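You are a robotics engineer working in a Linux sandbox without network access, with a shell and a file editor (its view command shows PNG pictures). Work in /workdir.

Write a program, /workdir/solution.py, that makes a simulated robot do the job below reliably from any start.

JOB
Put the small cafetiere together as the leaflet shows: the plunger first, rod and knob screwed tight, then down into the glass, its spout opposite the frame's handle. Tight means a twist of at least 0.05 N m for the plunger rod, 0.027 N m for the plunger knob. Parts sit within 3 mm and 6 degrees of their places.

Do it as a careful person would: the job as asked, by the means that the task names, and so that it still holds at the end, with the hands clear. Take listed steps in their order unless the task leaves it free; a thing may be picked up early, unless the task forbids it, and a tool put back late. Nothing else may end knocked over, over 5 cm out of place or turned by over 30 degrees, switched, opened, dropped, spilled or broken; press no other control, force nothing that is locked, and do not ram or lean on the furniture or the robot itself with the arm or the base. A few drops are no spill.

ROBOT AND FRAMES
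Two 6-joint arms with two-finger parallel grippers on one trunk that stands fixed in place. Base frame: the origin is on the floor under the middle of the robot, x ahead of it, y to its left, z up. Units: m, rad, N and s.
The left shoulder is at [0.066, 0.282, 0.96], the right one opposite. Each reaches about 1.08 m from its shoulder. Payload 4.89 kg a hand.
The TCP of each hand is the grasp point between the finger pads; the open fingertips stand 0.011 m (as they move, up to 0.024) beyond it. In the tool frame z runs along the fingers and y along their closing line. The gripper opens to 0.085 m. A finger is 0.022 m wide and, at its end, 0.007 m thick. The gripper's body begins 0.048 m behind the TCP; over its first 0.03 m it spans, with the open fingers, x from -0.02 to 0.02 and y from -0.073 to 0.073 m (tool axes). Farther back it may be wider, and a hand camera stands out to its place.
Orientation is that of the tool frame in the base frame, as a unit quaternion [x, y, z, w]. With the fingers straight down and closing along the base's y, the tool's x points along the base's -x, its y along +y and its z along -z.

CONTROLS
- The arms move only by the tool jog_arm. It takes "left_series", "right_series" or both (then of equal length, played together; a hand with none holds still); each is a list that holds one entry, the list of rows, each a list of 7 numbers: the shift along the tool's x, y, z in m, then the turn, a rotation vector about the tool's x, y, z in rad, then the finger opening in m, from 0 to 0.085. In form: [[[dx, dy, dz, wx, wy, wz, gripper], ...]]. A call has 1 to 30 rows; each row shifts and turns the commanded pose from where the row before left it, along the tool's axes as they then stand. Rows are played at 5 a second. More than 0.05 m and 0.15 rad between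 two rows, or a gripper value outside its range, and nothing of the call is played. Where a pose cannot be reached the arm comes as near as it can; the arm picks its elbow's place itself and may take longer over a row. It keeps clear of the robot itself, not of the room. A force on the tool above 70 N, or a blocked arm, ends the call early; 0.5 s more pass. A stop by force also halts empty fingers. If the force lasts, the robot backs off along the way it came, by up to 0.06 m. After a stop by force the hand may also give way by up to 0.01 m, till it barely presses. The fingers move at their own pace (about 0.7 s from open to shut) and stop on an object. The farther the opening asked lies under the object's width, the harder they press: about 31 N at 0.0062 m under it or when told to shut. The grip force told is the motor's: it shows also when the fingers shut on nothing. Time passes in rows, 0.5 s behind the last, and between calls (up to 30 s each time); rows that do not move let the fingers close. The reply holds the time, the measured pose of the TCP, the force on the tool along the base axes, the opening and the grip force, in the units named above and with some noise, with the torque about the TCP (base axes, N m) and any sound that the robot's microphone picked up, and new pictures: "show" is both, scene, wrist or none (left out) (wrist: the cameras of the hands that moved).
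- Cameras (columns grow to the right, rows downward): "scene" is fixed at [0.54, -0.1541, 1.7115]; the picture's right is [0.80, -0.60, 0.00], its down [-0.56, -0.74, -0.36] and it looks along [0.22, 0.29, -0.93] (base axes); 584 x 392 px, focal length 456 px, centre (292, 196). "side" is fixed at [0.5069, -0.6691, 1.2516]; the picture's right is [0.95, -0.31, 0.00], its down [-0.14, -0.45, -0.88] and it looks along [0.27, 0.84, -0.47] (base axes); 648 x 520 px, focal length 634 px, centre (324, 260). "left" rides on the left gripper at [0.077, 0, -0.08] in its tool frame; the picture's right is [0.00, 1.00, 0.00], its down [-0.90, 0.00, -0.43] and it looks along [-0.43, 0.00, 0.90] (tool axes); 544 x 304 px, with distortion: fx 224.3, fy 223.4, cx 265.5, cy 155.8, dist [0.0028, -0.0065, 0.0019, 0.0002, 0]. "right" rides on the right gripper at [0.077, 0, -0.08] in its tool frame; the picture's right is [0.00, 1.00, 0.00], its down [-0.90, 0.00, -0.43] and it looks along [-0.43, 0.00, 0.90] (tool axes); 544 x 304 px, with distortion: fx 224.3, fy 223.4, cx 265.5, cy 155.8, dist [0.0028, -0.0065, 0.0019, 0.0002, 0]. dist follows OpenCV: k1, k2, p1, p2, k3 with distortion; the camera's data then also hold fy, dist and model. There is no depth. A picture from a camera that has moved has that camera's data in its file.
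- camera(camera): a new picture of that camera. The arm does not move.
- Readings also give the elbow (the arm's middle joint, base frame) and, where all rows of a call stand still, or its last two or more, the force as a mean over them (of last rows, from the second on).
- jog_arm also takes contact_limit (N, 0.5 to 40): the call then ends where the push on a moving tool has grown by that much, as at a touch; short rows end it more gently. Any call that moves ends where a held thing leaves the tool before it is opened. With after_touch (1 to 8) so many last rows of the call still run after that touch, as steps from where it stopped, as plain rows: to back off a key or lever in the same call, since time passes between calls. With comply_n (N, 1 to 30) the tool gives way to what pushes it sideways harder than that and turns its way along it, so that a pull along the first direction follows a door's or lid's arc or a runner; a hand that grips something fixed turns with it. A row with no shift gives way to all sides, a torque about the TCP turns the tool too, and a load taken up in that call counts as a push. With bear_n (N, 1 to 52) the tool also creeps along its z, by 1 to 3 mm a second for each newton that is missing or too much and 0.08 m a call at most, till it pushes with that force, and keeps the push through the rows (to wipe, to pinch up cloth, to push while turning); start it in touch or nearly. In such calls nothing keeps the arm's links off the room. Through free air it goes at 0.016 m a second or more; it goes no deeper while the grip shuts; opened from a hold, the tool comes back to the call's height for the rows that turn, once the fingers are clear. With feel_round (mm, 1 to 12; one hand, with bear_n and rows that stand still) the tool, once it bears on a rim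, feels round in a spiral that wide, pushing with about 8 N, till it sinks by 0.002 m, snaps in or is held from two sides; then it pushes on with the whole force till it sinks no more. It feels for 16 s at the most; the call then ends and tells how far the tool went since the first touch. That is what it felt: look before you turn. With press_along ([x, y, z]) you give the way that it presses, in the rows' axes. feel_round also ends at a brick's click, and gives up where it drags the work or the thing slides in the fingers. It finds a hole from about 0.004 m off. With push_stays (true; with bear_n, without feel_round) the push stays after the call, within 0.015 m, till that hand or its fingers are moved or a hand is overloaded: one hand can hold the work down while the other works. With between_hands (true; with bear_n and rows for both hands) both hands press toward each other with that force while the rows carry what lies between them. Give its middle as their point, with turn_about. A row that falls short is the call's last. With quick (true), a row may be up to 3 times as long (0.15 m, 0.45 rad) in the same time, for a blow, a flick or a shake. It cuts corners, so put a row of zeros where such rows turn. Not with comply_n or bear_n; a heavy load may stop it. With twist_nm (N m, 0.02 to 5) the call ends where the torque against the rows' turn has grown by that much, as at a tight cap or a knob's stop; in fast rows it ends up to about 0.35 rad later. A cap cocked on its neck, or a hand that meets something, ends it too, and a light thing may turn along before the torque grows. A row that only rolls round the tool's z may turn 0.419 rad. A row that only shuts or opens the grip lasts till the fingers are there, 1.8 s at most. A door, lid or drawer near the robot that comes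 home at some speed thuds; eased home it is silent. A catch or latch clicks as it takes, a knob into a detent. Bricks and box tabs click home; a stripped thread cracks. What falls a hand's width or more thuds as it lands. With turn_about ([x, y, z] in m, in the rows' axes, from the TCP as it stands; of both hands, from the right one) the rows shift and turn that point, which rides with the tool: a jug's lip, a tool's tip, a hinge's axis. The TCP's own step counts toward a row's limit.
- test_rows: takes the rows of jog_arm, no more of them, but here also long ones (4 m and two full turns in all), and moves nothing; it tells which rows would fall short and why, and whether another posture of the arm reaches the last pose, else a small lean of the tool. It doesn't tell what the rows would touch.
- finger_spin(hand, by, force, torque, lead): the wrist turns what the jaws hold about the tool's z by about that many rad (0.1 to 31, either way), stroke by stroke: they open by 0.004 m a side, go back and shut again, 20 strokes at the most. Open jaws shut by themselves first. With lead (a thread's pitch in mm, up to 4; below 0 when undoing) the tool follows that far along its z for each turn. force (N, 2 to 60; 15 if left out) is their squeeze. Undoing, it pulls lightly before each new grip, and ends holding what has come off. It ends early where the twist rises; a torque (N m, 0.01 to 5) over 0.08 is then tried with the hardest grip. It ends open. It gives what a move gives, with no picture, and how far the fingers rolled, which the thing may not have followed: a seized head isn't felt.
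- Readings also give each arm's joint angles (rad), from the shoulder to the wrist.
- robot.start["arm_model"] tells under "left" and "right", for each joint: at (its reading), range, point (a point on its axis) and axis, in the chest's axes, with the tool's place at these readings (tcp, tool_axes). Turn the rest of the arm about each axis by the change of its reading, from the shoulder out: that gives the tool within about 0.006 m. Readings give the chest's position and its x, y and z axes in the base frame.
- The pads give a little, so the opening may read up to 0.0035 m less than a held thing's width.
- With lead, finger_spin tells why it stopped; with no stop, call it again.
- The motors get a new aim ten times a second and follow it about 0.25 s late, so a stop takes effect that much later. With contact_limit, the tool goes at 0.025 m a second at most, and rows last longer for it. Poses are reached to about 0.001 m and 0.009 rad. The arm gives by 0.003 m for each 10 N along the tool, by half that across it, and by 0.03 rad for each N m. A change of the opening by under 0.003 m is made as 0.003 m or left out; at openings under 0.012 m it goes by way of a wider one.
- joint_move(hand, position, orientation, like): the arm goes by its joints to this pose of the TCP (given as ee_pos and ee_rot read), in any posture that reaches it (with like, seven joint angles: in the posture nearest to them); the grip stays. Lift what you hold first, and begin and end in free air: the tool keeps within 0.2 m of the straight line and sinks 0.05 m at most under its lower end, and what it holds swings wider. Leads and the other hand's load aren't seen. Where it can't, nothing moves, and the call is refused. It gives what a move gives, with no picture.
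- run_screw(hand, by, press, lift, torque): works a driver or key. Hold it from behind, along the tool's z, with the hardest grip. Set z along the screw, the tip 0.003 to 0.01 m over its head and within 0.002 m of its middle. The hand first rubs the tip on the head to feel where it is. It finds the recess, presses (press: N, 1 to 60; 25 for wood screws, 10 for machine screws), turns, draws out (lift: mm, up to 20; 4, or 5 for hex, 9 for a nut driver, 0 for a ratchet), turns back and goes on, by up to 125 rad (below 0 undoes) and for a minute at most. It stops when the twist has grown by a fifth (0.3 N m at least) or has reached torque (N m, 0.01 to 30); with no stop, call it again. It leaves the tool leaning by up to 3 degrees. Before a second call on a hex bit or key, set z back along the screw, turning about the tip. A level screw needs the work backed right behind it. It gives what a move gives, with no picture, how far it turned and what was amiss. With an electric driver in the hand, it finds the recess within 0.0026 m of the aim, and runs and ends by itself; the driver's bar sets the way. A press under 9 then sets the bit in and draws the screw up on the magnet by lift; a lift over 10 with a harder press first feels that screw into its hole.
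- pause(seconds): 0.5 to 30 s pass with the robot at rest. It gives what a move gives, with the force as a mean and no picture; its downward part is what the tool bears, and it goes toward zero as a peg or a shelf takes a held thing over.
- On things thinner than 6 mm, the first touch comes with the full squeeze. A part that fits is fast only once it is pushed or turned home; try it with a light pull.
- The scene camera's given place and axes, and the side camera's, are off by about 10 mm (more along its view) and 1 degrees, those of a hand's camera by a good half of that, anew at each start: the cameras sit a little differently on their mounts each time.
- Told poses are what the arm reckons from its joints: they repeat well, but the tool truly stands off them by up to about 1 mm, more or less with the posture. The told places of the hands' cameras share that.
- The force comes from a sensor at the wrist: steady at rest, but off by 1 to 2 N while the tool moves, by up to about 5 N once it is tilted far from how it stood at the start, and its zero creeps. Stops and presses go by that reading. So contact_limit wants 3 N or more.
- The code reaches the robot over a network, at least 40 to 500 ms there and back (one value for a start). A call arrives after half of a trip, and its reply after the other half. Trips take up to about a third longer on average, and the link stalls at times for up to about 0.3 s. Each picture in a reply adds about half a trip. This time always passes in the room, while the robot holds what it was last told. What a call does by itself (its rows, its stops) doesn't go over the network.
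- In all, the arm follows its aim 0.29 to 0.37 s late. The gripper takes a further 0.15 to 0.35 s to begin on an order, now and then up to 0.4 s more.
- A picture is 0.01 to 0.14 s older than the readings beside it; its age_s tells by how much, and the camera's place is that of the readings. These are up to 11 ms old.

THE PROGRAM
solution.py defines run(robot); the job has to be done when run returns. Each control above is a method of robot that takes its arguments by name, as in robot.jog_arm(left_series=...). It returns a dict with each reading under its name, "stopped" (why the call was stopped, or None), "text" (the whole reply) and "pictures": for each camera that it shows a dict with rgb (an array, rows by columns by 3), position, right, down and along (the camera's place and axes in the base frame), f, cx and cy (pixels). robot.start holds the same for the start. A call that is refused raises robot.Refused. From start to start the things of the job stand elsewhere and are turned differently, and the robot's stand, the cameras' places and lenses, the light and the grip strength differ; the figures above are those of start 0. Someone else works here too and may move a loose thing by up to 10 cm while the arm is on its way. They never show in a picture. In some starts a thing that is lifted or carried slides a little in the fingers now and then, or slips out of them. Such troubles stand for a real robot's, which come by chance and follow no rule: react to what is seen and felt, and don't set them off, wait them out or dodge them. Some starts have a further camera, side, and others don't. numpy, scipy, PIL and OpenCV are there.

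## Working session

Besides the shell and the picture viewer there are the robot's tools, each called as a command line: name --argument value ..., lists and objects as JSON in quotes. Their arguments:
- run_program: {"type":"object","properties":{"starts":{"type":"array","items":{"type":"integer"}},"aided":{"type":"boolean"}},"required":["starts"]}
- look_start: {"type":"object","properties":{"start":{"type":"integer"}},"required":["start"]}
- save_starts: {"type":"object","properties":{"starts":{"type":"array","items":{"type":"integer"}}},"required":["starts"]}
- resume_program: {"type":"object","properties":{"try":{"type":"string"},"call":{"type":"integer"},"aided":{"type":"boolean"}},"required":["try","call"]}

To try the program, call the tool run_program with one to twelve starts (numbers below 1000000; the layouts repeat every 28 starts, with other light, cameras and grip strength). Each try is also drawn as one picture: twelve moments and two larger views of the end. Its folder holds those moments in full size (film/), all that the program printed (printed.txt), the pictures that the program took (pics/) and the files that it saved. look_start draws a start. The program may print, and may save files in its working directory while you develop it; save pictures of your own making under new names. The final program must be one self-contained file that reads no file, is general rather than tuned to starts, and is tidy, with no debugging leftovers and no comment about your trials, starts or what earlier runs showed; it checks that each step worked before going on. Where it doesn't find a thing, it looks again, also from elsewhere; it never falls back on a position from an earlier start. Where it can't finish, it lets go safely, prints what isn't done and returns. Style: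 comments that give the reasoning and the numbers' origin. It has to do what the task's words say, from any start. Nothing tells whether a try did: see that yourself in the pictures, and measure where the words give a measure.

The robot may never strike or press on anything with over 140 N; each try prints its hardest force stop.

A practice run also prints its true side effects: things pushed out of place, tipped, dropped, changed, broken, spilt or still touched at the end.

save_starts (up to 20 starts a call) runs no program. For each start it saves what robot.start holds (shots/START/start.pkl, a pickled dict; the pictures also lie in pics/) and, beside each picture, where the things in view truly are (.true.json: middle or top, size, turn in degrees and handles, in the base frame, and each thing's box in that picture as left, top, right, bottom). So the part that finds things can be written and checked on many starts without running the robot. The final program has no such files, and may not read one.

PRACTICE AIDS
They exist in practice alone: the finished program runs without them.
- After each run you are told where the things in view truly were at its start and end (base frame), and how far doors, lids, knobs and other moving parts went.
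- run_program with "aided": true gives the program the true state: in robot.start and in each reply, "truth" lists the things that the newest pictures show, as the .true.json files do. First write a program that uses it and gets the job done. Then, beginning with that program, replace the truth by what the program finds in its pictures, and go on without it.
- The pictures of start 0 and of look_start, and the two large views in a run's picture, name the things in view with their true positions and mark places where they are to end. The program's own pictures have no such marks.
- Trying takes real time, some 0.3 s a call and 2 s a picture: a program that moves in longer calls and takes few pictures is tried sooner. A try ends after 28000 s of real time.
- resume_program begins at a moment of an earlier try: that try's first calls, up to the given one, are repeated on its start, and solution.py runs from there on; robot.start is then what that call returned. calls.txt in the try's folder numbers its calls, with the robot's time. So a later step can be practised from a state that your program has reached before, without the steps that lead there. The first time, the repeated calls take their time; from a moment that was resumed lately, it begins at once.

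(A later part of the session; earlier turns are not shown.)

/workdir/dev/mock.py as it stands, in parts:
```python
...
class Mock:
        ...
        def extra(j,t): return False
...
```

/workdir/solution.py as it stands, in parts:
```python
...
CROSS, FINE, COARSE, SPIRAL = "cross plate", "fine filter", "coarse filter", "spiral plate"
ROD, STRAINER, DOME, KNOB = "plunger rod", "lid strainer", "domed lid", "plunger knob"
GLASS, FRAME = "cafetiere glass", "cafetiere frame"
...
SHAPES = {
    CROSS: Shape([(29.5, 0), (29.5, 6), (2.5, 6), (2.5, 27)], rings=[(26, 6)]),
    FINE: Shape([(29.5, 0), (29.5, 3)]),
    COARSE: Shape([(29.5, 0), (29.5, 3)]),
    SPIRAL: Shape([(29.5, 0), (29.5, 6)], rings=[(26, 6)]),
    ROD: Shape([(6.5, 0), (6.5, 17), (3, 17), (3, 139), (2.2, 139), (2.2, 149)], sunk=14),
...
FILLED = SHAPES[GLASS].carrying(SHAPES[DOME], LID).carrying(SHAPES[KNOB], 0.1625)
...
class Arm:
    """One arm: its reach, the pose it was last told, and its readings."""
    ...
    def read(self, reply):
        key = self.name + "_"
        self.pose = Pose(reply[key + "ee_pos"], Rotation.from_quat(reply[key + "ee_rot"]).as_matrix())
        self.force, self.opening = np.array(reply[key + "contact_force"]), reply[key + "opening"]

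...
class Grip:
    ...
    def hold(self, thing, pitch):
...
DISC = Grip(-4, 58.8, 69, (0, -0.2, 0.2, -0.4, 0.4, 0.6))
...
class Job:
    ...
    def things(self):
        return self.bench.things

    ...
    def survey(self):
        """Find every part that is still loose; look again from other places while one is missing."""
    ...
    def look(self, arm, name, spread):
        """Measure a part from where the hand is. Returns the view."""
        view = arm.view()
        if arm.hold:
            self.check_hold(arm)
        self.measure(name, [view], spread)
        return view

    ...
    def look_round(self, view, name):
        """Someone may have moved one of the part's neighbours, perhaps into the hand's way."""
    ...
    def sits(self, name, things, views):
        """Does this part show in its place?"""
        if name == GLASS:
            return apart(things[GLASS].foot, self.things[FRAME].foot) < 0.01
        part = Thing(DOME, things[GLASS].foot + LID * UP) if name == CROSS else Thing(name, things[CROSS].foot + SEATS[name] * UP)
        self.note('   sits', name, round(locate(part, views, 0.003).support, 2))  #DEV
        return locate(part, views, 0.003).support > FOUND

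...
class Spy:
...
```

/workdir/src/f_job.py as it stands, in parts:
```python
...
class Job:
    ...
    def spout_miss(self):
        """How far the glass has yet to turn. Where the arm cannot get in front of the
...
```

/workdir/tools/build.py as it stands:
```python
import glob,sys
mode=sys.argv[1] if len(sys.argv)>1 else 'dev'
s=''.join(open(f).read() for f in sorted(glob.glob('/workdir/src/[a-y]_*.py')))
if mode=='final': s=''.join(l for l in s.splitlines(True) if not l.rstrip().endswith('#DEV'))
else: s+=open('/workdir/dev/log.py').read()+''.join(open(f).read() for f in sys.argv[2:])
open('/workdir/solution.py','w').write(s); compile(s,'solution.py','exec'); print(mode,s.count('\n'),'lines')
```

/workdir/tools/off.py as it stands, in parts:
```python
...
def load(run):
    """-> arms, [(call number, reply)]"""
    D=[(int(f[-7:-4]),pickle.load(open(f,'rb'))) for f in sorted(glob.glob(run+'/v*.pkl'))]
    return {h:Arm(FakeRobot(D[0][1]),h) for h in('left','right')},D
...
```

```bash
cd /workdir && python tools/build.py dev && cat > dev/u8.py <<'E'
import pickle,glob,os,warnings; warnings.simplefilter('error')
import numpy as np
os.makedirs('/tmp/u8',exist_ok=True); os.chdir('/tmp/u8')
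exec(open('/workdir/solution.py').read()); warnings.simplefilter('ignore',ResourceWarning)
D={int(f[-7:-4]):pickle.load(open(f,'rb')) for f in glob.glob('/workdir/runs/017_start6/v*.pkl')}
class R:
    start=D[0]; Refused=KeyError; q=[]
    def jog_arm(s,**k): return D[s.q.pop(0)]
r=R(); spy=Spy(r); j=Job(spy); r.q=[1,2,3,4]; j.survey(); L,Rr=j.arms
r.q=[7]; v=j.look(Rr,FINE,0.02); j.look_round(v,FINE)
Rr.hold=DISC.hold(j.things[FINE],0); Rr.hold.width=0.058; r.q=[17]; v=j.look(Rr,CROSS,0.02); j.look_round(v,CROSS); Rr.hold=None
r.q=[26]; v=j.look(Rr,CROSS,0.006); j.sits(FINE,j.things,[v])
r.q=[263]; j.look(L,GLASS,0.02); j.fitted=[FINE,COARSE,SPIRAL,ROD,STRAINER,DOME,KNOB,CROSS]; j.things[GLASS].shape=FILLED; r.q=[272,276,286]; v=j.look(L,GLASS,0.02); j.sits(CROSS,j.things,[v]); j.look(L,GLASS,0.02); j.look(L,FRAME,0.02)
j.park=lambda a:None; Arm.go=lambda *a,**k:None
r.q=[272]*6; print(j.spout_miss())
j.fitted.append(GLASS); j.things[GLASS].foot=np.array([.805,.459,.748]); r.q=[295]; v=j.look(L,GLASS,.02); j.sits(GLASS,j.things,[v])
r.q=[295]*8; print(j.spout_miss())
j.fitted=[]; j.things[GLASS].shape=SHAPES[GLASS]
j.unsure=FINE;  r.q=[1,2,3,4]; j.survey(); print(j.extra('x'))
E
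OMP_NUM_THREADS=1 python dev/u8.py 2>&1 | tail; grep -v jog_arm /tmp/u8/log.txt | grep -v drift | cut -c1-200 | tail -22
```

```text
dev 1757 lines
Exception ignored in: <_io.FileIO name='/workdir/solution.py' mode='rb' closefd=True>
Traceback (most recent call last):
  File "/workdir/dev/u8.py", line 4, in <module>
    exec(open('/workdir/solution.py').read()); warnings.simplefilter('ignore',ResourceWarning)
ResourceWarning: unclosed file <_io.TextIOWrapper name='/workdir/solution.py' mode='r' encoding='UTF-8'>
-1.5393478273860035
-1.5495266092254427
False
[5 t25 w11]       neighbour cross plate 0.71 0.55
[5 t25 w11]       neighbour spiral plate 1.0 0.56
[5 t25 w11]       neighbour plunger rod 1.0 0.46
[6 t41 w11]    inhand fine filter 0.51 [-0.  -0.5  0.4] 0.031 err [0.8 0.  0.4] tilt 0 op 0.0589
[6 t41 w11] look cross plate moved [ 1.2 -0.2  0. ] sup 0.54 share 1.0 err [ 0.7 -0.   0. ]
[6 t41 w11]       neighbour lid strainer 1.0 0.62
[6 t41 w11]       neighbour spiral plate 1.0 0.73
[7 t56 w11] look cross plate moved [-0.6 -1.6  0. ] sup 0.33 share 1.0 err [ 0.1 -0.6  0. ]
[7 t56 w11]    sits fine filter 0.64
[8 t561 w11] look cafetiere glass moved [ 0.3 -0.3  0. ] sup 0.56 share 1.0 err [-1.2 -0.3  0. ]
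[9 t580 w11] look cafetiere glass moved [0.7 0.2 0. ] sup 0.56 share 1.0 err [-0.5 -0.1  0. ]
[9 t580 w11]    sits cross plate 0.53
[10 t588 w11] look cafetiere glass moved [-0.5  0.9  0. ] sup 0.43 share 0.75 err [-0.9  0.9  0. ]
[11 t606 w11] look cafetiere frame moved [0.6 0.  0. ] sup 0.39 share 0.85 err [-1.7  0.9  0. ]
[12 t580 w11] look cafetiere glass moved [0.1 0.  0. ] sup 0.56 share 1.0 err [-0.3 -0.   0. ]
[12 t580 w11]    bearings glass 359.7 true 358.0 [-0.3 -0.   0. ] frame 91.5 true 92.0 [-2.4  0.8  0. ]
[13 t625 w11] look cafetiere glass moved [-0.2  1.5  0. ] sup 0.49 share 0.73 err [-0.2  1.5  0. ]
[14 t625 w12] look cafetiere glass moved [-0.2  1.5  0. ] sup 0.49 share 0.73 err [-0.2  1.5  0. ]
[15 t625 w12]    refine cafetiere frame 90.4 -1.2
[15 t625 w12]    bearings glass 359.7 true 269.0 [0. 0. 0.] frame 91.0 true 90.0 [1. 0. 0.]
[19 t10 w21] survey [] fine filtr[ 0.9 -0.2  0. ]0.58 coarse fit[0.8 0.  0. ]0.67 cafetieref[-2.7  0.6  0. ]0.31 plunger ko[-1.3  0.6  0. ]0.60 lid straie[-0.8  0.9  0. ]0.39 cross plae[-0.5  0.2  0. 
[19 t10 w21]    bearings glass 359.7 true 358.0 [-1.5  0.   0. ] frame 91.5 true 92.0 [-2.4  0.8  0. ]
```

```bash
cd /workdir && rm -rf /tmp/src_020 && cp -r src /tmp/src_020; df -h . | tail -1; du -sh runs
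```

```text
/dev/vda        252G  4.4G   77G   6% /
2.7G	runs
```

run_program --starts '[85,86,88,89,97,98,101,104,105,108,109,110]' --aided true

```text
start 85: the program ran to its end; ended at 812 s after 399 calls; force stops 0; side effects: none; picture: runs/020_start85/film.png
truly, at the start (base frame, m): cafetiere frame middle [0.797, 0.269, 0.785], turned -151.0 degrees; cafetiere glass middle [0.849, 0.149, 0.805], turned 9.0 degrees; cross plate middle [1.005, -0.002, 0.753], turned -86.0 degrees; fine filter middle [0.783, -0.126, 0.769], turned 74.0 degrees; coarse filter middle [0.761, -0.205, 0.769], turned 74.0 degrees; spiral plate middle [0.805, -0.047, 0.771], turned 74.0 degrees; lid strainer middle [0.887, -0.11, 0.77], turned 119.0 degrees; domed lid middle [1.016, -0.263, 0.752], turned -87.0 degrees; plunger rod middle [0.837, -0.23, 0.818], turned 74.0 degrees; plunger knob middle [0.849, 0.037, 0.751], turned 51.0 degrees; ring burr middle [0.82, -0.49, 0.752], turned 90.0 degrees; drying rack middle [0.82, -0.136, 0.758], turned -106.0 degrees; grounds drawer middle [0.821, -0.59, 0.76], turned -90.0 degrees; crank knob middle [0.92, -0.48, 0.757], turned 90.0 degrees
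truly, at the end (base frame, m): cafetiere frame middle [0.798, 0.269, 0.785], turned -150.0 degrees; cafetiere glass middle [0.818, 0.281, 0.813], turned -152.0 degrees; cross plate middle [0.818, 0.281, 0.765], turned 102.0 degrees; fine filter middle [0.819, 0.281, 0.759], turned -53.0 degrees; coarse filter middle [0.819, 0.282, 0.762], turned -81.0 degrees; spiral plate middle [0.818, 0.281, 0.767], turned -54.0 degrees; lid strainer middle [0.819, 0.282, 0.878], turned 164.0 degrees; domed lid middle [0.819, 0.282, 0.892], turned -21.0 degrees; plunger rod middle [0.818, 0.281, 0.844], turned -46.0 degrees; plunger knob middle [0.818, 0.281, 0.921], turned 114.0 degrees
The cafetiere is together.

start 86: the program ran to its end; ended at 833 s after 396 calls; force stops 0; side effects: none; picture: runs/020_start86/film.png
truly, at the start (base frame, m): cafetiere frame middle [0.874, 0.229, 0.785], turned -47.0 degrees; cafetiere glass middle [0.883, 0.376, 0.805], turned -48.0 degrees; cross plate middle [0.647, -0.116, 0.753], turned -91.0 degrees; fine filter middle [0.733, -0.117, 0.769], turned 92.0 degrees; coarse filter middle [0.735, -0.199, 0.769], turned 92.0 degrees; spiral plate middle [0.731, -0.035, 0.771], turned 92.0 degrees; lid strainer middle [0.931, -0.029, 0.752], turned 65.0 degrees; domed lid middle [0.919, -0.136, 0.752], turned 77.0 degrees; plunger rod middle [0.815, -0.199, 0.818], turned 92.0 degrees; plunger knob middle [0.711, 0.144, 0.751], turned -62.0 degrees; drying rack middle [0.771, -0.116, 0.758], turned -88.0 degrees; ring burr middle [0.72, -0.44, 0.752], turned 90.0 degrees
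truly, at the end (base frame, m): cafetiere frame middle [0.875, 0.228, 0.785], turned -47.0 degrees; cafetiere glass middle [0.86, 0.244, 0.813], turned -47.0 degrees; cross plate middle [0.859, 0.244, 0.765], turned 67.0 degrees; fine filter middle [0.86, 0.243, 0.759], turned -95.0 degrees; coarse filter middle [0.86, 0.243, 0.762], turned -83.0 degrees; spiral plate middle [0.86, 0.244, 0.767], turned -110.0 degrees; lid strainer middle [0.859, 0.244, 0.878], turned -131.0 degrees; domed lid middle [0.859, 0.244, 0.892], turned -113.0 degrees; plunger rod middle [0.859, 0.244, 0.844], turned -131.0 degrees; plunger knob middle [0.859, 0.244, 0.921], turned 119.0 degrees; ring burr middle [0.72, -0.44, 0.752], turned 90.0 degrees; grounds drawer middle [0.721, -0.54, 0.76], turned -90.0 degrees
Could not put the plunger rod on: the right hand did not get where it was sent (stopped in row 5 (right hand): the held thing left the tool; the commanded pose is now the measured one).
The cafetiere is together.

start 88: the program ran to its end; ended at 644 s after 242 calls; force stops 0; side effects: none; picture: runs/020_start88/film.png
truly, at the start (base frame, m): cafetiere frame middle [0.824, 0.264, 0.785], turned -3.0 degrees; cafetiere glass middle [0.724, 0.102, 0.805], turned 106.0 degrees; cross plate middle [0.673, 0.298, 0.753], turned 43.0 degrees; fine filter middle [0.791, -0.139, 0.769], turned 92.0 degrees; coarse filter middle [0.794, -0.221, 0.769], turned 92.0 degrees; spiral plate middle [0.789, -0.057, 0.771], turned 92.0 degrees; lid strainer middle [0.691, -0.143, 0.752], turned -67.0 degrees; domed lid middle [0.977, -0.15, 0.752], turned 133.0 degrees; plunger rod middle [0.874, -0.222, 0.818], turned 92.0 degrees; plunger knob middle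 [0.927, 0.173, 0.751], turned 174.0 degrees; drying rack middle [0.829, -0.138, 0.758], turned -88.0 degrees
truly, at the end (base frame, m): cafetiere frame middle [0.824, 0.264, 0.785], turned -3.0 degrees; cafetiere glass middle [0.724, 0.102, 0.805], turned 106.0 degrees; cross plate middle [0.872, -0.223, 0.771], turned 13.0 degrees; fine filter middle [0.872, -0.224, 0.765], turned 32.0 degrees; coarse filter middle [0.872, -0.224, 0.768], turned 105.0 degrees; spiral plate middle [0.873, -0.223, 0.773], turned 60.0 degrees; lid strainer middle [0.691, -0.143, 0.752], turned -67.0 degrees; domed lid middle [0.977, -0.15, 0.752], turned 133.0 degrees; plunger rod middle [0.872, -0.223, 0.855], turned 90.0 degrees; plunger knob middle [0.927, 0.173, 0.751], turned 174.0 degrees
Could not put the plunger rod on: the plunger rod does not go on.
Could not put the plunger rod on: cannot find the cross plate, the plunger rod.
Could not put the plunger rod on: cannot find the cross plate, the plunger rod.
Could not put the plunger rod on: cannot find the cross plate, the plunger rod.
Could not put the plunger rod on: cannot find the cross plate, the plunger rod.
Not done: put the plunger rod on; screw the plunger rod tight; put the lid strainer on; put the domed lid on; put the plunger knob on; screw the plunger knob tight; lower the plunger into the glass; set the glass into the frame, spout opposite the handle.

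start 89: the program ran to its end; ended at 985 s after 425 calls; force stops 0; side effects: none; picture: runs/020_start89/film.png
truly, at the start (base frame, m): cafetiere frame middle [0.754, 0.275, 0.785], turned -166.0 degrees; cafetiere glass middle [0.893, 0.436, 0.805], turned -6.0 degrees; cross plate middle [0.911, 0.173, 0.753], turned -87.0 degrees; fine filter middle [0.74, -0.073, 0.769], turned 74.0 degrees; coarse filter middle [0.717, -0.152, 0.769], turned 74.0 degrees; spiral plate middle [0.763, 0.005, 0.771], turned 74.0 degrees; lid strainer middle [0.966, 0.014, 0.752], turned -30.0 degrees; domed lid middle [0.865, -0.171, 0.76], turned 157.0 degrees; plunger rod middle [0.792, -0.178, 0.818], turned 74.0 degrees; plunger knob middle [0.809, 0.14, 0.751], turned -154.0 degrees; drying rack middle [0.776, -0.084, 0.758], turned -106.0 degrees
truly, at the end (base frame, m): cafetiere frame middle [0.754, 0.275, 0.785], turned -167.0 degrees; cafetiere glass middle [0.777, 0.28, 0.813], turned -166.0 degrees; cross plate middle [0.778, 0.281, 0.765], turned 146.0 degrees; fine filter middle [0.777, 0.281, 0.759], turned -8.0 degrees; coarse filter middle [0.778, 0.28, 0.762], turned -35.0 degrees; spiral plate middle [0.778, 0.28, 0.767], turned -54.0 degrees; lid strainer middle [0.778, 0.281, 0.878], turned -34.0 degrees; domed lid middle [0.778, 0.281, 0.892], turned 158.0 degrees; plunger rod middle [0.778, 0.281, 0.844], turned -34.0 degrees; plunger knob middle [0.778, 0.281, 0.921], turned -163.0 degrees
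Could not lay the cross plate out: the cross plate is not where it was.
Could not lay the cross plate out: the left hand did not get where it was sent (stopped in row 4 (left hand): the held thing left the tool; the commanded pose is now the measured one).
Could not put the lid strainer on: the right hand did not get where it was sent (stopped in row 4 (right hand): the held thing left the tool; the commanded pose is now the measured one).
Could not put the lid strainer on: the right hand did not get where it was sent (stopped in row 7 (right hand): the held thing left the tool; the commanded pose is now the measured one).
The cafetiere is together.

start 97: the program ran to its end; ended at 820 s after 390 calls; force stops 0; side effects: none; picture: runs/020_start97/film.png
truly, at the start (base frame, m): cafetiere frame middle [0.937, 0.489, 0.785], turned -153.0 degrees; cafetiere glass middle [0.8, 0.175, 0.805], turned -7.0 degrees; cross plate middle [0.893, 0.177, 0.753], turned 6.0 degrees; fine filter middle [0.847, -0.02, 0.769], turned 85.0 degrees; coarse filter middle [0.84, -0.101, 0.769], turned 85.0 degrees; spiral plate middle [0.854, 0.062, 0.771], turned 85.0 degrees; lid strainer middle [0.919, 0.279, 0.752], turned 53.0 degrees; domed lid middle [1.009, 0.085, 0.752], turned -36.0 degrees; plunger rod middle [0.92, -0.111, 0.818], turned 85.0 degrees; plunger knob middle [0.773, 0.441, 0.751], turned -135.0 degrees
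truly, at the end (base frame, m): cafetiere frame middle [0.938, 0.49, 0.785], turned -152.0 degrees; cafetiere glass middle [0.958, 0.501, 0.813], turned -153.0 degrees; cross plate middle [0.958, 0.501, 0.765], turned 56.0 degrees; fine filter middle [0.959, 0.501, 0.759], turned -105.0 degrees; coarse filter middle [0.959, 0.501, 0.762], turned -75.0 degrees; spiral plate middle [0.959, 0.501, 0.767], turned -28.0 degrees; lid strainer middle [0.959, 0.501, 0.878], turned 75.0 degrees; domed lid middle [0.959, 0.501, 0.892], turned -7.0 degrees; plunger rod middle [0.958, 0.501, 0.844], turned -50.0 degrees; plunger knob middle [0.958, 0.501, 0.921], turned -120.0 degrees
The cafetiere is together.

start 98: the program ran to its end; ended at 666 s after 260 calls; force stops 0; side effects: none; picture: runs/020_start98/film.png
truly, at the start (base frame, m): cafetiere frame middle [0.872, 0.28, 0.785], turned 139.0 degrees; cafetiere glass middle [0.739, 0.413, 0.805], turned 11.0 degrees; cross plate middle [0.843, 0.437, 0.753], turned -179.0 degrees; fine filter middle [0.836, 0.058, 0.769], turned 83.0 degrees; coarse filter middle [0.826, -0.023, 0.769], turned 83.0 degrees; spiral plate middle [0.847, 0.139, 0.771], turned 83.0 degrees; lid strainer middle [0.738, -0.187, 0.752], turned 4.0 degrees; domed lid middle [0.694, 0.16, 0.752], turned -2.0 degrees; plunger rod middle [0.905, -0.037, 0.818], turned 83.0 degrees; plunger knob middle [0.671, 0.338, 0.751], turned 175.0 degrees; drying rack middle [0.874, 0.053, 0.758], turned -97.0 degrees; ring burr middle [0.72, -0.34, 0.752], turned 90.0 degrees
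truly, at the end (base frame, m): cafetiere frame middle [0.872, 0.28, 0.785], turned 139.0 degrees; cafetiere glass middle [0.739, 0.413, 0.805], turned 11.0 degrees; cross plate middle [0.905, -0.035, 0.771], turned 166.0 degrees; fine filter middle [0.905, -0.036, 0.765], turned 120.0 degrees; coarse filter middle [0.905, -0.036, 0.768], turned 66.0 degrees; spiral plate middle [0.905, -0.036, 0.773], turned 39.0 degrees; lid strainer middle [0.738, -0.187, 0.752], turned 4.0 degrees; domed lid middle [0.694, 0.16, 0.752], turned -2.0 degrees; plunger rod middle [0.905, -0.035, 0.855], turned 77.0 degrees; plunger knob middle [0.671, 0.338, 0.751], turned 175.0 degrees; crank middle [0.665, -0.578, 0.752], turned -90.0 degrees; grounds drawer middle [0.721, -0.44, 0.76], turned -90.0 degrees
Could not put the plunger rod on: the plunger rod does not go on.
Could not put the plunger rod on: cannot find the cross plate, the plunger rod.
Could not put the plunger rod on: cannot find the cross plate.
Could not put the plunger rod on: cannot find the cross plate.
Could not put the plunger rod on: cannot find the cross plate, the plunger rod.
Not done: put the plunger rod on; screw the plunger rod tight; put the lid strainer on; put the domed lid on; put the plunger knob on; screw the plunger knob tight; lower the plunger into the glass; set the glass into the frame, spout opposite the handle.

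start 101: the program ran to its end; ended at 607 s after 250 calls; force stops 0; side effects: none; picture: runs/020_start101/film.png
truly, at the start (base frame, m): cafetiere frame middle [0.896, 0.092, 0.785], turned -113.0 degrees; cafetiere glass middle [0.795, 0.249, 0.805], turned -18.0 degrees; cross plate middle [0.966, -0.167, 0.753], turned -136.0 degrees; fine filter middle [0.701, -0.129, 0.769], turned 71.0 degrees; coarse filter middle [0.674, -0.206, 0.769], turned 71.0 degrees; spiral plate middle [0.728, -0.052, 0.771], turned 71.0 degrees; lid strainer middle [0.802, -0.113, 0.77], turned -34.0 degrees; domed lid middle [0.724, -0.344, 0.752], turned -100.0 degrees; plunger rod middle [0.748, -0.236, 0.818], turned 71.0 degrees; plunger knob middle [0.717, 0.09, 0.751], turned 11.0 degrees; ring burr middle [0.72, -0.49, 0.752], turned 90.0 degrees; drying rack middle [0.737, -0.142, 0.758], turned -109.0 degrees; crank knob middle [0.82, -0.48, 0.757], turned 90.0 degrees; grounds drawer middle [0.721, -0.59, 0.76], turned -90.0 degrees
truly, at the end (base frame, m): cafetiere frame middle [0.896, 0.092, 0.785], turned -113.0 degrees; cafetiere glass middle [0.795, 0.249, 0.805], turned -18.0 degrees; cross plate middle [0.688, 0.169, 0.753], turned 122.0 degrees; fine filter middle [0.688, 0.17, 0.747], turned 1.0 degrees; coarse filter middle [0.688, 0.17, 0.75], turned 36.0 degrees; spiral plate middle [0.688, 0.17, 0.755], turned -9.0 degrees; lid strainer middle [0.688, 0.169, 0.786], turned -36.0 degrees; domed lid middle [0.69, -0.398, 0.751], turned 56.0 degrees; plunger rod middle [0.688, 0.169, 0.832], turned 40.0 degrees; plunger knob middle [0.717, 0.09, 0.751], turned 11.0 degrees; ring burr middle [0.72, -0.49, 0.752], turned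 90.0 degrees
Could not put the domed lid on: the right hand did not get where it was sent (stopped in row 7 (right hand): the held thing left the tool; the commanded pose is now the measured one).
Could not put the domed lid on: the domed lid is not where it was.
Could not put the domed lid on: the domed lid is not where it was.
Could not put the domed lid on: the domed lid is not where it was.
Could not put the domed lid on: the domed lid is not where it was.
Not done: put the domed lid on; put the plunger knob on; screw the plunger knob tight; lower the plunger into the glass; set the glass into the frame, spout opposite the handle.

start 104: the program ran to its end; ended at 1072 s after 460 calls; force stops 0; side effects: none; picture: runs/020_start104/film.png
truly, at the start (base frame, m): cafetiere frame middle [0.894, 0.102, 0.785], turned 141.0 degrees; cafetiere glass middle [0.713, 0.312, 0.805], turned 24.0 degrees; cross plate middle [0.759, 0.049, 0.753], turned 51.0 degrees; fine filter middle [0.757, -0.176, 0.769], turned 68.0 degrees; coarse filter middle [0.726, -0.252, 0.769], turned 68.0 degrees; spiral plate middle [0.787, -0.1, 0.771], turned 68.0 degrees; lid strainer middle [0.632, 0.116, 0.752], turned 158.0 degrees; domed lid middle [0.922, -0.115, 0.763], turned -52.0 degrees; plunger rod middle [0.799, -0.285, 0.818], turned 68.0 degrees; plunger knob middle [0.772, 0.222, 0.751], turned -46.0 degrees; drying rack middle [0.792, -0.19, 0.758], turned -112.0 degrees; ring burr middle [0.72, -0.49, 0.752], turned 90.0 degrees; crank knob middle [0.82, -0.48, 0.757], turned 90.0 degrees; grounds drawer middle [0.721, -0.59, 0.76], turned -90.0 degrees
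truly, at the end (base frame, m): cafetiere frame middle [0.895, 0.102, 0.785], turned 141.0 degrees; cafetiere glass middle [0.913, 0.088, 0.813], turned 140.0 degrees; cross plate middle [0.913, 0.088, 0.765], turned 144.0 degrees; fine filter middle [0.913, 0.089, 0.759], turned 113.0 degrees; coarse filter middle [0.913, 0.088, 0.762], turned 159.0 degrees; spiral plate middle [0.914, 0.088, 0.767], turned 159.0 degrees; lid strainer middle [0.914, 0.088, 0.878], turned 76.0 degrees; domed lid middle [0.913, 0.089, 0.892], turned -135.0 degrees; plunger rod middle [0.913, 0.088, 0.844], turned 142.0 degrees; plunger knob middle [0.913, 0.088, 0.921], turned -120.0 degrees; ring burr middle [0.72, -0.49, 0.752], turned 90.0 degrees
Could not put the fine filter on: the domed lid is not where it was.
Could not put the plunger rod on: the plunger rod is not in its place.
Could not set the glass into the frame, spout opposite the handle: the right hand did not get where it was sent (None).
Could not set the glass into the frame, spout opposite the handle: the left hand did not get where it was sent (stopped in row 4 (left hand): the held thing left the tool; the commanded pose is now the measured one).
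The cafetiere is together.

start 105: the program ran to its end; ended at 798 s after 389 calls; force stops 0; side effects: none; picture: runs/020_start105/film.png
truly, at the start (base frame, m): cafetiere frame middle [0.748, 0.051, 0.785], turned -10.0 degrees; cafetiere glass middle [0.935, 0.261, 0.805], turned -110.0 degrees; cross plate middle [0.694, 0.205, 0.753], turned -18.0 degrees; fine filter middle [0.703, -0.259, 0.769], turned 93.0 degrees; coarse filter middle [0.707, -0.341, 0.769], turned 93.0 degrees; spiral plate middle [0.7, -0.178, 0.771], turned 93.0 degrees; lid strainer middle [0.829, -0.111, 0.755], turned 96.0 degrees; domed lid middle [0.928, -0.198, 0.752], turned -168.0 degrees; plunger rod middle [0.787, -0.341, 0.818], turned 93.0 degrees; plunger knob middle [0.744, -0.033, 0.751], turned -152.0 degrees; drying rack middle [0.741, -0.258, 0.758], turned -87.0 degrees; ring burr middle [0.72, -0.54, 0.752], turned 90.0 degrees
truly, at the end (base frame, m): cafetiere frame middle [0.747, 0.052, 0.785], turned -11.0 degrees; cafetiere glass middle [0.725, 0.057, 0.813], turned -12.0 degrees; cross plate middle [0.725, 0.056, 0.765], turned 46.0 degrees; fine filter middle [0.725, 0.056, 0.759], turned 156.0 degrees; coarse filter middle [0.725, 0.057, 0.762], turned 170.0 degrees; spiral plate middle [0.725, 0.056, 0.767], turned 156.0 degrees; lid strainer middle [0.725, 0.056, 0.878], turned 70.0 degrees; domed lid middle [0.725, 0.056, 0.892], turned 174.0 degrees; plunger rod middle [0.725, 0.056, 0.844], turned -166.0 degrees; plunger knob middle [0.725, 0.056, 0.921], turned -104.0 degrees; ring burr middle [0.72, -0.54, 0.752], turned 90.0 degrees
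The cafetiere is together.

start 108: the program ran to its end; ended at 305 s after 60 calls; force stops 0; side effects: none; picture: runs/020_start108/film.png
truly, at the start (base frame, m): cafetiere frame middle [0.748, 0.007, 0.785], turned -101.0 degrees; cafetiere glass middle [0.959, -0.02, 0.805], turned -174.0 degrees; cross plate middle [0.902, 0.266, 0.753], turned -33.0 degrees; fine filter middle [0.866, -0.21, 0.769], turned 88.0 degrees; coarse filter middle [0.864, -0.292, 0.769], turned 88.0 degrees; spiral plate middle [0.869, -0.128, 0.771], turned 88.0 degrees; lid strainer middle [0.913, 0.161, 0.752], turned 47.0 degrees; domed lid middle [0.732, -0.174, 0.752], turned -112.0 degrees; plunger rod middle [0.944, -0.298, 0.818], turned 88.0 degrees; plunger knob middle [0.762, 0.231, 0.751], turned -154.0 degrees; drying rack middle [0.904, -0.211, 0.758], turned -92.0 degrees; ring burr middle [0.82, -0.49, 0.752], turned 90.0 degrees
truly, at the end (base frame, m): cafetiere frame middle [0.748, 0.007, 0.785], turned -101.0 degrees; cafetiere glass middle [0.959, -0.02, 0.805], turned -174.0 degrees; cross plate middle [0.902, 0.266, 0.753], turned -33.0 degrees; fine filter middle [0.866, -0.21, 0.769], turned 88.0 degrees; coarse filter middle [0.864, -0.292, 0.769], turned 88.0 degrees; spiral plate middle [0.869, -0.128, 0.771], turned 88.0 degrees; lid strainer middle [0.913, 0.161, 0.752], turned 47.0 degrees; domed lid middle [0.732, -0.174, 0.752], turned -112.0 degrees; plunger rod middle [0.944, -0.298, 0.818], turned 88.0 degrees; plunger knob middle [0.762, 0.231, 0.751], turned -154.0 degrees; drying rack middle [0.904, -0.211, 0.758], turned -92.0 degrees
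Could not lay the cross plate out: cannot find the plunger rod.
Could not lay the cross plate out: cannot find the plunger rod.
Could not lay the cross plate out: cannot find the plunger rod.
Could not lay the cross plate out: cannot find the plunger rod.
Could not lay the cross plate out: cannot find the plunger rod.
Not done: lay the cross plate out; put the fine filter on; put the coarse filter on; put the spiral plate on; put the plunger rod on; screw the plunger rod tight; put the lid strainer on; put the domed lid on; put the plunger knob on; screw the plunger knob tight; lower the plunger into the glass; set the glass into the frame, spout opposite the handle.

start 109: the program ran to its end; ended at 797 s after 385 calls; force stops 0; side effects: none; picture: runs/020_start109/film.png
truly, at the start (base frame, m): cafetiere frame middle [0.933, 0.165, 0.785], turned -70.0 degrees; cafetiere glass middle [0.847, 0.409, 0.805], turned 127.0 degrees; cross plate middle [0.773, 0.284, 0.753], turned 35.0 degrees; fine filter middle [0.846, -0.099, 0.769], turned 68.0 degrees; coarse filter middle [0.815, -0.175, 0.769], turned 68.0 degrees; spiral plate middle [0.877, -0.023, 0.771], turned 68.0 degrees; lid strainer middle [0.764, 0.103, 0.752], turned 2.0 degrees; domed lid middle [0.683, -0.095, 0.752], turned -130.0 degrees; plunger rod middle [0.887, -0.208, 0.818], turned 68.0 degrees; plunger knob middle [0.83, 0.193, 0.751], turned -11.0 degrees; drying rack middle [0.881, -0.113, 0.758], turned -112.0 degrees
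truly, at the end (base frame, m): cafetiere frame middle [0.933, 0.165, 0.785], turned -68.0 degrees; cafetiere glass middle [0.925, 0.186, 0.813], turned -68.0 degrees; cross plate middle [0.925, 0.185, 0.765], turned -143.0 degrees; fine filter middle [0.925, 0.185, 0.759], turned -127.0 degrees; coarse filter middle [0.925, 0.186, 0.762], turned -112.0 degrees; spiral plate middle [0.926, 0.186, 0.767], turned -67.0 degrees; lid strainer middle [0.925, 0.186, 0.878], turned -15.0 degrees; domed lid middle [0.925, 0.185, 0.892], turned -147.0 degrees; plunger rod middle [0.925, 0.185, 0.844], turned -105.0 degrees; plunger knob middle [0.925, 0.185, 0.921], turned -36.0 degrees
The cafetiere is together.

start 110: the program ran to its end; ended at 1209 s after 527 calls; force stops 0; side effects: none; picture: runs/020_start110/film.png
truly, at the start (base frame, m): cafetiere frame middle [0.936, 0.229, 0.785], turned 84.0 degrees; cafetiere glass middle [0.805, 0.42, 0.805], turned -140.0 degrees; cross plate middle [0.932, -0.102, 0.753], turned 136.0 degrees; fine filter middle [0.716, -0.081, 0.769], turned 92.0 degrees; coarse filter middle [0.719, -0.163, 0.769], turned 92.0 degrees; spiral plate middle [0.713, 0.001, 0.771], turned 92.0 degrees; lid strainer middle [0.688, 0.289, 0.752], turned 44.0 degrees; domed lid middle [0.895, 0.1, 0.752], turned 72.0 degrees; plunger rod middle [0.8, -0.162, 0.818], turned 92.0 degrees; plunger knob middle [0.763, 0.108, 0.751], turned 14.0 degrees; ring burr middle [0.72, -0.39, 0.752], turned 90.0 degrees; drying rack middle [0.754, -0.079, 0.758], turned -88.0 degrees; crank knob middle [0.82, -0.38, 0.757], turned 90.0 degrees; grounds drawer middle [0.721, -0.49, 0.76], turned -90.0 degrees
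truly, at the end (base frame, m): cafetiere frame middle [0.937, 0.227, 0.785], turned 84.0 degrees; cafetiere glass middle [0.935, 0.205, 0.813], turned 83.0 degrees; cross plate middle [0.935, 0.204, 0.765], turned -107.0 degrees; fine filter middle [0.935, 0.205, 0.759], turned 88.0 degrees; coarse filter middle [0.935, 0.205, 0.762], turned 100.0 degrees; spiral plate middle [0.935, 0.205, 0.767], turned 130.0 degrees; lid strainer middle [0.935, 0.205, 0.878], turned 37.0 degrees; domed lid middle [0.935, 0.205, 0.892], turned 100.0 degrees; plunger rod middle [0.935, 0.204, 0.844], turned 157.0 degrees; plunger knob middle [0.935, 0.204, 0.921], turned -78.0 degrees; grounds drawer middle [0.721, -0.49, 0.76], turned -90.0 degrees; crank middle [0.665, -0.629, 0.752], turned -90.0 degrees; ring burr middle [0.72, -0.39, 0.752], turned 90.0 degrees
Could not set the glass into the frame, spout opposite the handle: the spout does not come opposite the handle.
The cafetiere is together.
```

```bash
cd /workdir; cat tools/lg.sh; grep -n "STEP put the plunger rod\|TROUBLE" runs/020_start88/log.txt | head -4; awk '/STEP put the plunger rod/{f=1} f' runs/020_start88/log.txt | grep -v "jog_arm\|neighbour" | cut -c1-170 | head -42
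```

```text
#!/bin/bash
# lg.sh run start from to [pattern to drop]
awk -v a=$3 -v b=$4 '{n=substr($1,2)+0} n>=a&&n<=b' /workdir/runs/$1_start$2/log.txt | grep -v "${5:-zzzz}" | sed -e "s/jog_arm//; s/ w[0-9]*\]/]/; s/ \+/ /g; s/'turn_about': \[[^]]*\]/TA/; s/stopped in row/STOP/; s/: the force on the tool changed.*//; s/'contact_limit'/CL/; s/{'show': 'wrist'}/PIC/; s/ q7 [-0-9.]*//; s/{} //; s/cafetiere //g; s/plunger //g" | cut -c1-${W:-150}
160:[94 t175 w603] STEP put the plunger rod on
280:[182 t304 w1385] TROUBLE the plunger rod does not go on
300:[198 t374 w1645] TROUBLE cannot find the cross plate, the plunger rod
318:[212 t454 w1882] TROUBLE cannot find the cross plate, the plunger rod
[94 t175 w603] STEP put the plunger rod on
[94 t175 w603] take plunger rod right pitch 0.35 [15. 45.]
[95 t180 w615]       drift [ 0.9  3.1 -1.5] [0.004 0.002 0.008]
[97 t184 w627] look plunger rod moved [1.  0.6 0. ] sup 0.42 share 1.0 err [ 0.6 -0.1  0. ]
[99 t186 w634] look plunger rod moved [-0.4 -0.1  0. ] sup 0.46 share 1.0 err [ 0.2 -0.2  0. ]
[104 t194 w658] held err [-0.3 -1.   0.3]
[104 t194 w658]    inhand plunger rod 0.56 [ 0.3  0.1 -0.8] 0.013 err [-0.3 -1.   0.3] tilt 0 op 0.0057
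[107 t200 w681]    inhand plunger rod 0.39 [-0.4 -1.  -0.5] 0.02 err [-0.3 -0.5  4.6] tilt 0 op 0.0057
[107 t200 w681] look cross plate moved [-0.1 -1.2  0. ] sup 0.63 share 1.0 err [-0.5 -1.   0. ]
[109 t203 w693]    inhand plunger rod 0.44 [-0.6 -0.7 -0.5] 0.015 err [ 0.6 -1.   4.3] tilt 0 op 0.0057
[109 t203 w693] look cross plate moved [ 0.4 -0.2  0. ] sup 0.52 share 1.0 err [-0.1 -1.3  0. ]
[115 t213 w736] peck [0 0] sunk 0.0 True
[119 t219 w776] peck [1.1 0. ] sunk 0.0 True
[123 t224 w810] peck [0.6 1. ] sunk -0.1 True
[127 t230 w848] peck [-0.5  1. ] sunk 0.0 True
[131 t235 w897] peck [-1.1  0. ] sunk 0.0 True
[135 t241 w947] peck [-0.6 -1. ] sunk 0.1 True
[139 t246 w988] peck [ 0.6 -1. ] sunk 0.1 True
[143 t251 w1020] peck [2.2 0. ] sunk 0.3 True
[147 t256 w1056] peck [1.8 1.3] sunk 0.1 True
[151 t262 w1096] peck [0.7 2.1] sunk 0.1 True
[154 t266 w1125] peck [-0.7  2.1] sunk 0.1 True
[158 t272 w1166] peck [-1.8  1.3] sunk 0.1 True
[162 t277 w1200] peck [-2.2  0. ] sunk 0.2 True
[166 t282 w1236] peck [-1.8 -1.3] sunk 0.2 True
[170 t288 w1271] peck [-0.7 -2.1] sunk 0.2 True
[174 t293 w1310] peck [ 0.7 -2.1] sunk 0.2 True
[178 t298 w1347] peck [ 1.8 -1.3] sunk 0.2 True
[181 t302 w1372]       drift [ 0.1  0.  -0.5] [-0.004 -0.008 -0.01 ]
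[182 t304 w1385] peck [2.2 0. ] sunk -0.1 True
[182 t304 w1385] TROUBLE the plunger rod does not go on
[190 t325 w1506] survey ['cross plate', 'plunger rod'] cafetieref[0.4 1.  0. ]0.37 plunger ko[1.  0.2 0. ]0.62 lid straie[0.6 0.3 0. ]0.39 domed lid[ 0.4 -0.4  0. ]0.44 c
[194 t351 w1577] survey ['cross plate', 'plunger rod'] cafetieref[0.6 1.1 0. ]0.35 plunger ko[ 1.1 -0.1  0. ]0.60 lid straie[0.6 0.3 0. ]0.40 domed lid[ 0.2 -0.6  0. ]0.4
[198 t374 w1645] survey ['cross plate', 'plunger rod'] cafetieref[-0.3  0.5  0. ]0.30 plunger ko[ 0.8 -0.2  0. ]0.58 lid straie[-0.5  0.1  0. ]0.39 domed lid[ 0.1 -0.8  0
[198 t374 w1645] TROUBLE cannot find the cross plate, the plunger rod
[204 t405 w1735] survey ['cross plate', 'plunger rod'] cafetieref[0.3 0.9 0. ]0.38 plunger ko[1.2 0.9 0. ]0.63 lid straie[-0.   0.3  0. ]0.37 domed lid[ 0.5 -0.3  0. ]0.4
[208 t430 w1804] survey ['cross plate'] cafetieref[0.6 1.  0. ]0.34 plunger ko[ 1.4 -0.7  0. ]0.60 lid straie[0.8 0.4 0. ]0.40 domed lid[ 0.3 -0.5  0. ]0.42 cafetiereg[ 0
[212 t454 w1882] survey ['cross plate', 'plunger rod'] cafetieref[0.8 1.2 0. ]0.31 plunger ko[ 1.1 -0.3  0. ]0.58 lid straie[-0.3  0.2  0. ]0.41 domed lid[ 0.2 -0.7  0. ]
[212 t454 w1882] TROUBLE cannot find the cross plate, the plunger rod
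[218 t488 w1982] survey ['cross plate', 'plunger rod'] cafetieref[0.8 0.4 0. ]0.39 plunger ko[1.2 0.3 0. ]0.67 lid straie[0.7 0.5 0. ]0.42 domed lid[ 0.5 -0.3  0. ]0.46 c
[222 t515 w2058] survey ['cross plate', 'plunger rod'] cafetieref[0.6 1.1 0. ]0.36 plunger ko[1.3 0.6 0. ]0.59 lid straie[0.7 0.3 0. ]0.39 domed lid[ 0.5 -0.1  0. ]0.41 c
[226 t539 w2130] survey ['cross plate', 'plunger rod'] cafetieref[1.2 1.8 0. ]0.31 plunger ko[1.8 0.6 0. ]0.53 lid straie[ 0.5 -0.2  0. ]0.37 domed lid[ 0.6 -0.9  0. ]0.4
```

```bash
cd /workdir && awk '/STEP put the plunger rod/{f=1} f' runs/020_start98/log.txt | grep -v "jog_arm\|neighbour" | cut -c1-170 | head -36; echo; grep survey runs/020_start108/log.txt | cut -c1-420 | head -3
```

```text
[111 t193 w716] STEP put the plunger rod on
[111 t193 w716] take plunger rod right pitch 0.35 [30. 45.]
[114 t204 w747] look plunger rod moved [-0.2  1.3  0. ] sup 0.51 share 1.0 err [-0.2  0.8  0. ]
[116 t206 w755] look plunger rod moved [ 0.1 -0.2  0. ] sup 0.54 share 1.0 err [-0.2  0.6  0. ]
[122 t215 w779] held err [0.9 0.3 0.2]
[122 t215 w779]    inhand plunger rod 0.56 [-0.5 -0.5  0.2] 0.016 err [0.9 0.3 0.2] tilt 0 op 0.006
[125 t220 w798]    inhand plunger rod 0.47 [ 1.   0.2 -1.8] 0.014 err [ 0.1 -0.2  0.9] tilt 0 op 0.006
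[125 t220 w798] look cross plate moved [1.4 0.7 0. ] sup 0.69 share 1.0 err [2.  0.8 0. ]
[127 t224 w808]    inhand plunger rod 0.53 [ 0.8  0.7 -2.5] 0.015 err [ 0.7 -0.5  2.1] tilt 0 op 0.006
[127 t224 w808] look cross plate moved [-0.5 -0.2  0. ] sup 0.76 share 1.0 err [1.6 0.6 0. ]
[133 t234 w848] peck [0 0] sunk 2.3 True
[137 t240 w890] peck [1.1 0. ] sunk 2.1 True
[141 t245 w948] peck [0.6 1. ] sunk 2.4 True
[144 t250 w989] peck [-0.5  1. ] sunk 2.1 True
[148 t256 w1029] peck [-1.1  0. ] sunk 2.2 True
[152 t261 w1069] peck [-0.6 -1. ] sunk 2.1 True
[156 t267 w1111] peck [ 0.6 -1. ] sunk 2.3 True
[160 t272 w1150] peck [2.2 0. ] sunk 2.2 True
[164 t278 w1192] peck [1.8 1.3] sunk 2.1 True
[168 t284 w1230] peck [0.7 2.1] sunk 2.1 True
[172 t290 w1273] peck [-0.7  2.1] sunk 2.2 True
[176 t295 w1310] peck [-1.8  1.3] sunk 2.4 True
[180 t301 w1351] peck [-2.2  0. ] sunk 2.0 True
[184 t307 w1391] peck [-1.8 -1.3] sunk 2.3 True
[188 t312 w1431] peck [-0.7 -2.1] sunk 2.0 True
[192 t318 w1480] peck [ 0.7 -2.1] sunk 2.3 True
[196 t323 w1525] peck [ 1.8 -1.3] sunk 2.2 True
[199 t326 w1552]       drift [ 0.  -0.4  0. ] [ 0.011 -0.005  0.004]
[200 t329 w1570] peck [0.6 1. ] sunk 1.9 True
[200 t329 w1570] TROUBLE the plunger rod does not go on
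[208 t350 w1697] survey ['cross plate'] cafetieref[0.2 0.1 0. ]0.36 plunger ko[ 1.5 -0.6  0. ]0.68 lid straie[ 1.  -0.5  0. ]0.53 domed lid[ 0.6 -0.2  0. ]0.54 cafetiereg
[212 t374 w1773] survey ['cross plate'] cafetieref[0.2 0.3 0. ]0.36 plunger ko[ 1.2 -1.   0. ]0.68 lid straie[ 1.1 -0.7  0. ]0.54 domed lid[ 0.8 -0.5  0. ]0.58 cafetiereg
[216 t398 w1843] survey ['cross plate', 'plunger rod'] cafetieref[ 0.3 -0.2  0. ]0.34 plunger ko[ 0.8 -0.8  0. ]0.63 lid straie[ 1.2 -0.9  0. ]0.56 domed lid[ 0.7 -0.3  0
[216 t398 w1843] TROUBLE cannot find the cross plate, the plunger rod
[222 t431 w1945] survey ['cross plate'] cafetieref[ 0.5 -0.2  0. ]0.35 plunger ko[ 0.9 -0.3  0. ]0.73 lid straie[ 1.4 -0.3  0. ]0.51 domed lid[0.7 0.  0. ]0.56 cafetiereg
[226 t456 w2025] survey ['cross plate'] cafetieref[0.5 0.3 0. ]0.37 plunger ko[ 1.7 -0.6  0. ]0.62 lid straie[ 0.7 -0.5  0. ]0.56 domed lid[ 0.9 -0.2  0. ]0.59 cafetiereg

[4 t10 w59] survey ['plunger rod'] fine filtr[-0.3  0.6  0. ]0.59 coarse fit[-1.1  0.8  0. ]0.67 cafetieref[-0.4  0.2  0. ]0.45 plunger ko[-0.7  0.4  0. ]0.75 lid straie[-0.9 -0.2  0. ]0.44 cross plae[-1.2  0.5  0. ]0.48 spiral plt[-0.7  0.3  0. ]0.52 domed lid[-0.8  0.9  0. ]0.66 cafetiereg[0.3 0.5 0. ]0.42
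[8 t34 w128] survey ['plunger rod'] fine filtr[-0.4  0.5  0. ]0.60 coarse fit[-1.3  1.3  0. ]0.69 cafetieref[-0.1  0.2  0. ]0.45 plunger ko[-0.3  0.4  0. ]0.76 lid straie[-0.5  0.2  0. ]0.45 cross plae[-0.7  0.8  0. ]0.46 spiral plt[ 103.  -445.2  -28. ]0.27 domed lid[-0.5  0.8  0. ]0.65 cafetiereg[ 0.6 -0.1  0. ]0.41
[12 t54 w191] survey ['plunger rod'] fine filtr[-0.3  0.2  0. ]0.57 coarse fit[-1.7  1.1  0. ]0.71 cafetieref[-0.6  0.3  0. ]0.43 plunger ko[-0.5  0.3  0. ]0.75 lid straie[-0.5 -0.1  0. ]0.48 cross plae[-0.7  0.6  0. ]0.49 spiral plt[-0.8  0.3  0. ]0.48 domed lid[-0.6  0.8  0. ]0.68 cafetiereg[ 0.8 -0.3  0. ]0.47
```

```bash
cd /workdir && cat tools/slips.py; for s in 86 89 101 104; do echo == $s; grep -B3 "held thing left" runs/020_start$s/log.txt | grep -v "TROUBLE\|drift" | sed -e "s/jog_arm//; s/ w[0-9]*\]/]/; s/ \+/ /g; s/ q7 [-0-9.]*//; s/: the held.*//" | cut -c1-130; done
```

```text
import re,sys,glob,numpy as np
for f in sorted(glob.glob(f'runs/{sys.argv[1]}_start*/log.txt')):
    out=[];cur=None
    for l in open(f):
        m=re.match(r'\[(\d+) .*?\] take (.*?) (left|right)',l)
        if m: cur=[m[2],m[1],[]]; out.append(cur)
        m=re.search(r'inhand (.*?) ([\d.]+) \[(.*?)\] (\S+) err \[(.*?)\] tilt (\S+)',l)
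        if m and cur: cur[2].append((np.array(m[5].split(),float),m[6]))
    for n,c,e in out:
        if len(e)>1:
            d=np.array([x[0]-e[0][0] for x in e[1:]])
            if np.abs(d).max()>1.5: print(f[5:-8],n,c,[ (x.round(1).tolist(),t[1]) for x,t in zip(d,e[1:])])
== 86
[110 t199] held err [ 0.8 -0.3 0.3]
[110 t199] inhand plunger rod 0.49 [-1.2 -0.4 1. ] -0.003 err [ 0.8 -0.3 0.3] tilt 0 op 0.0055
[111 t200] {} r n4 p[0.8161, -0.1999, 0.8915] F[0.2, 0.4, -1.4] Tz0.0 op0.0055 
[112 t202] {} r n13 p[0.8167, -0.1993, 1.0425] F[0.4, -0.4, -1.3] Tz0.01 op0.0 stopped in row 5 (right hand)
== 89
[25 t83] {'show': 'wrist'} l n1 p[0.8565, 0.1018, 0.7732] F[-0.4, -0.3, -0.2] Tz0.01 op0.0045 
[25 t83] held err [-0.4 0.8 -0.1]
[25 t83] inhand cross plate 0.63 [ 0.2 -0.1 0. ] 0.001 err [-0.4 0.8 -0.1] tilt 0 op 0.0045
[26 t85] {} l n4 p[0.8568, 0.1017, 0.7932] F[-0.2, -0.1, -0.3] Tz0.0 op0.0 stopped in row 4 (left hand)
--
[214 t495] held err [ 0.9 0.3 -0.2]
[214 t495] inhand lid strainer 0.52 [-0.5 -0.2 0.6] -0.005 err [ 0.9 0.3 -0.2] tilt 0 op 0.0192
[215 t497] {} r n4 p[0.9612, 0.0111, 0.8044] F[-0.1, 0.9, -0.5] Tz-0.04 op0.0192 
[216 t499] {} r n14 p[0.9601, 0.0109, 0.9634] F[0.0, 0.4, -1.0] Tz-0.01 op0.0 stopped in row 4 (right hand)
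--
[232 t544] held err [ 0.3 -0.6 0.1]
[232 t544] inhand lid strainer 0.37 [-0.4 -0. 0. ] 0.02 err [ 0.3 -0.6 0.1] tilt 0 op 0.02
[233 t546] {} r n4 p[0.9557, 0.0168, 0.8028] F[0.2, 1.5, -0.5] Tz-0.12 op0.02 
[234 t548] {} r n12 p[0.8773, 0.0124, 0.9735] F[0.3, 1.2, -0.4] Tz-0.05 op0.0 stopped in row 7 (right hand)
== 101
[211 t462] held err [ 0. -0.2 -0.3]
[211 t462] inhand domed lid 0.52 [ 0.6 0. -0.2] -0.002 err [ 0. -0.2 -0.3] tilt 0 op 0.0234
[212 t463] {} r n4 p[0.7175, -0.344, 0.802] F[-0.9, 1.0, -0.7] Tz-0.07 op0.0234 
[213 t466] {} r n17 p[0.7129, -0.2913, 0.9714] F[-1.1, 0.6, -0.4] Tz-0.03 op0.0 stopped in row 7 (right hand)
== 104
[394 t904] held err [ 0.2 -0.4 -0.7]
[394 t904] inhand cafetiere glass 0.66 [-0.4 0.6 4.1] -0.006 err [ 0.2 -0.4 -0.7] tilt 0 op 0.0676
[395 t906] {} l n4 p[0.7095, 0.3133, 0.8654] F[-0.8, 1.0, -2.0] Tz-0.05 op0.0676 
[396 t908] {} l n16 p[0.7098, 0.313, 0.9802] F[-0.8, 1.4, 1.3] Tz-0.07 op0.0601 stopped in row 4 (left hand)
```

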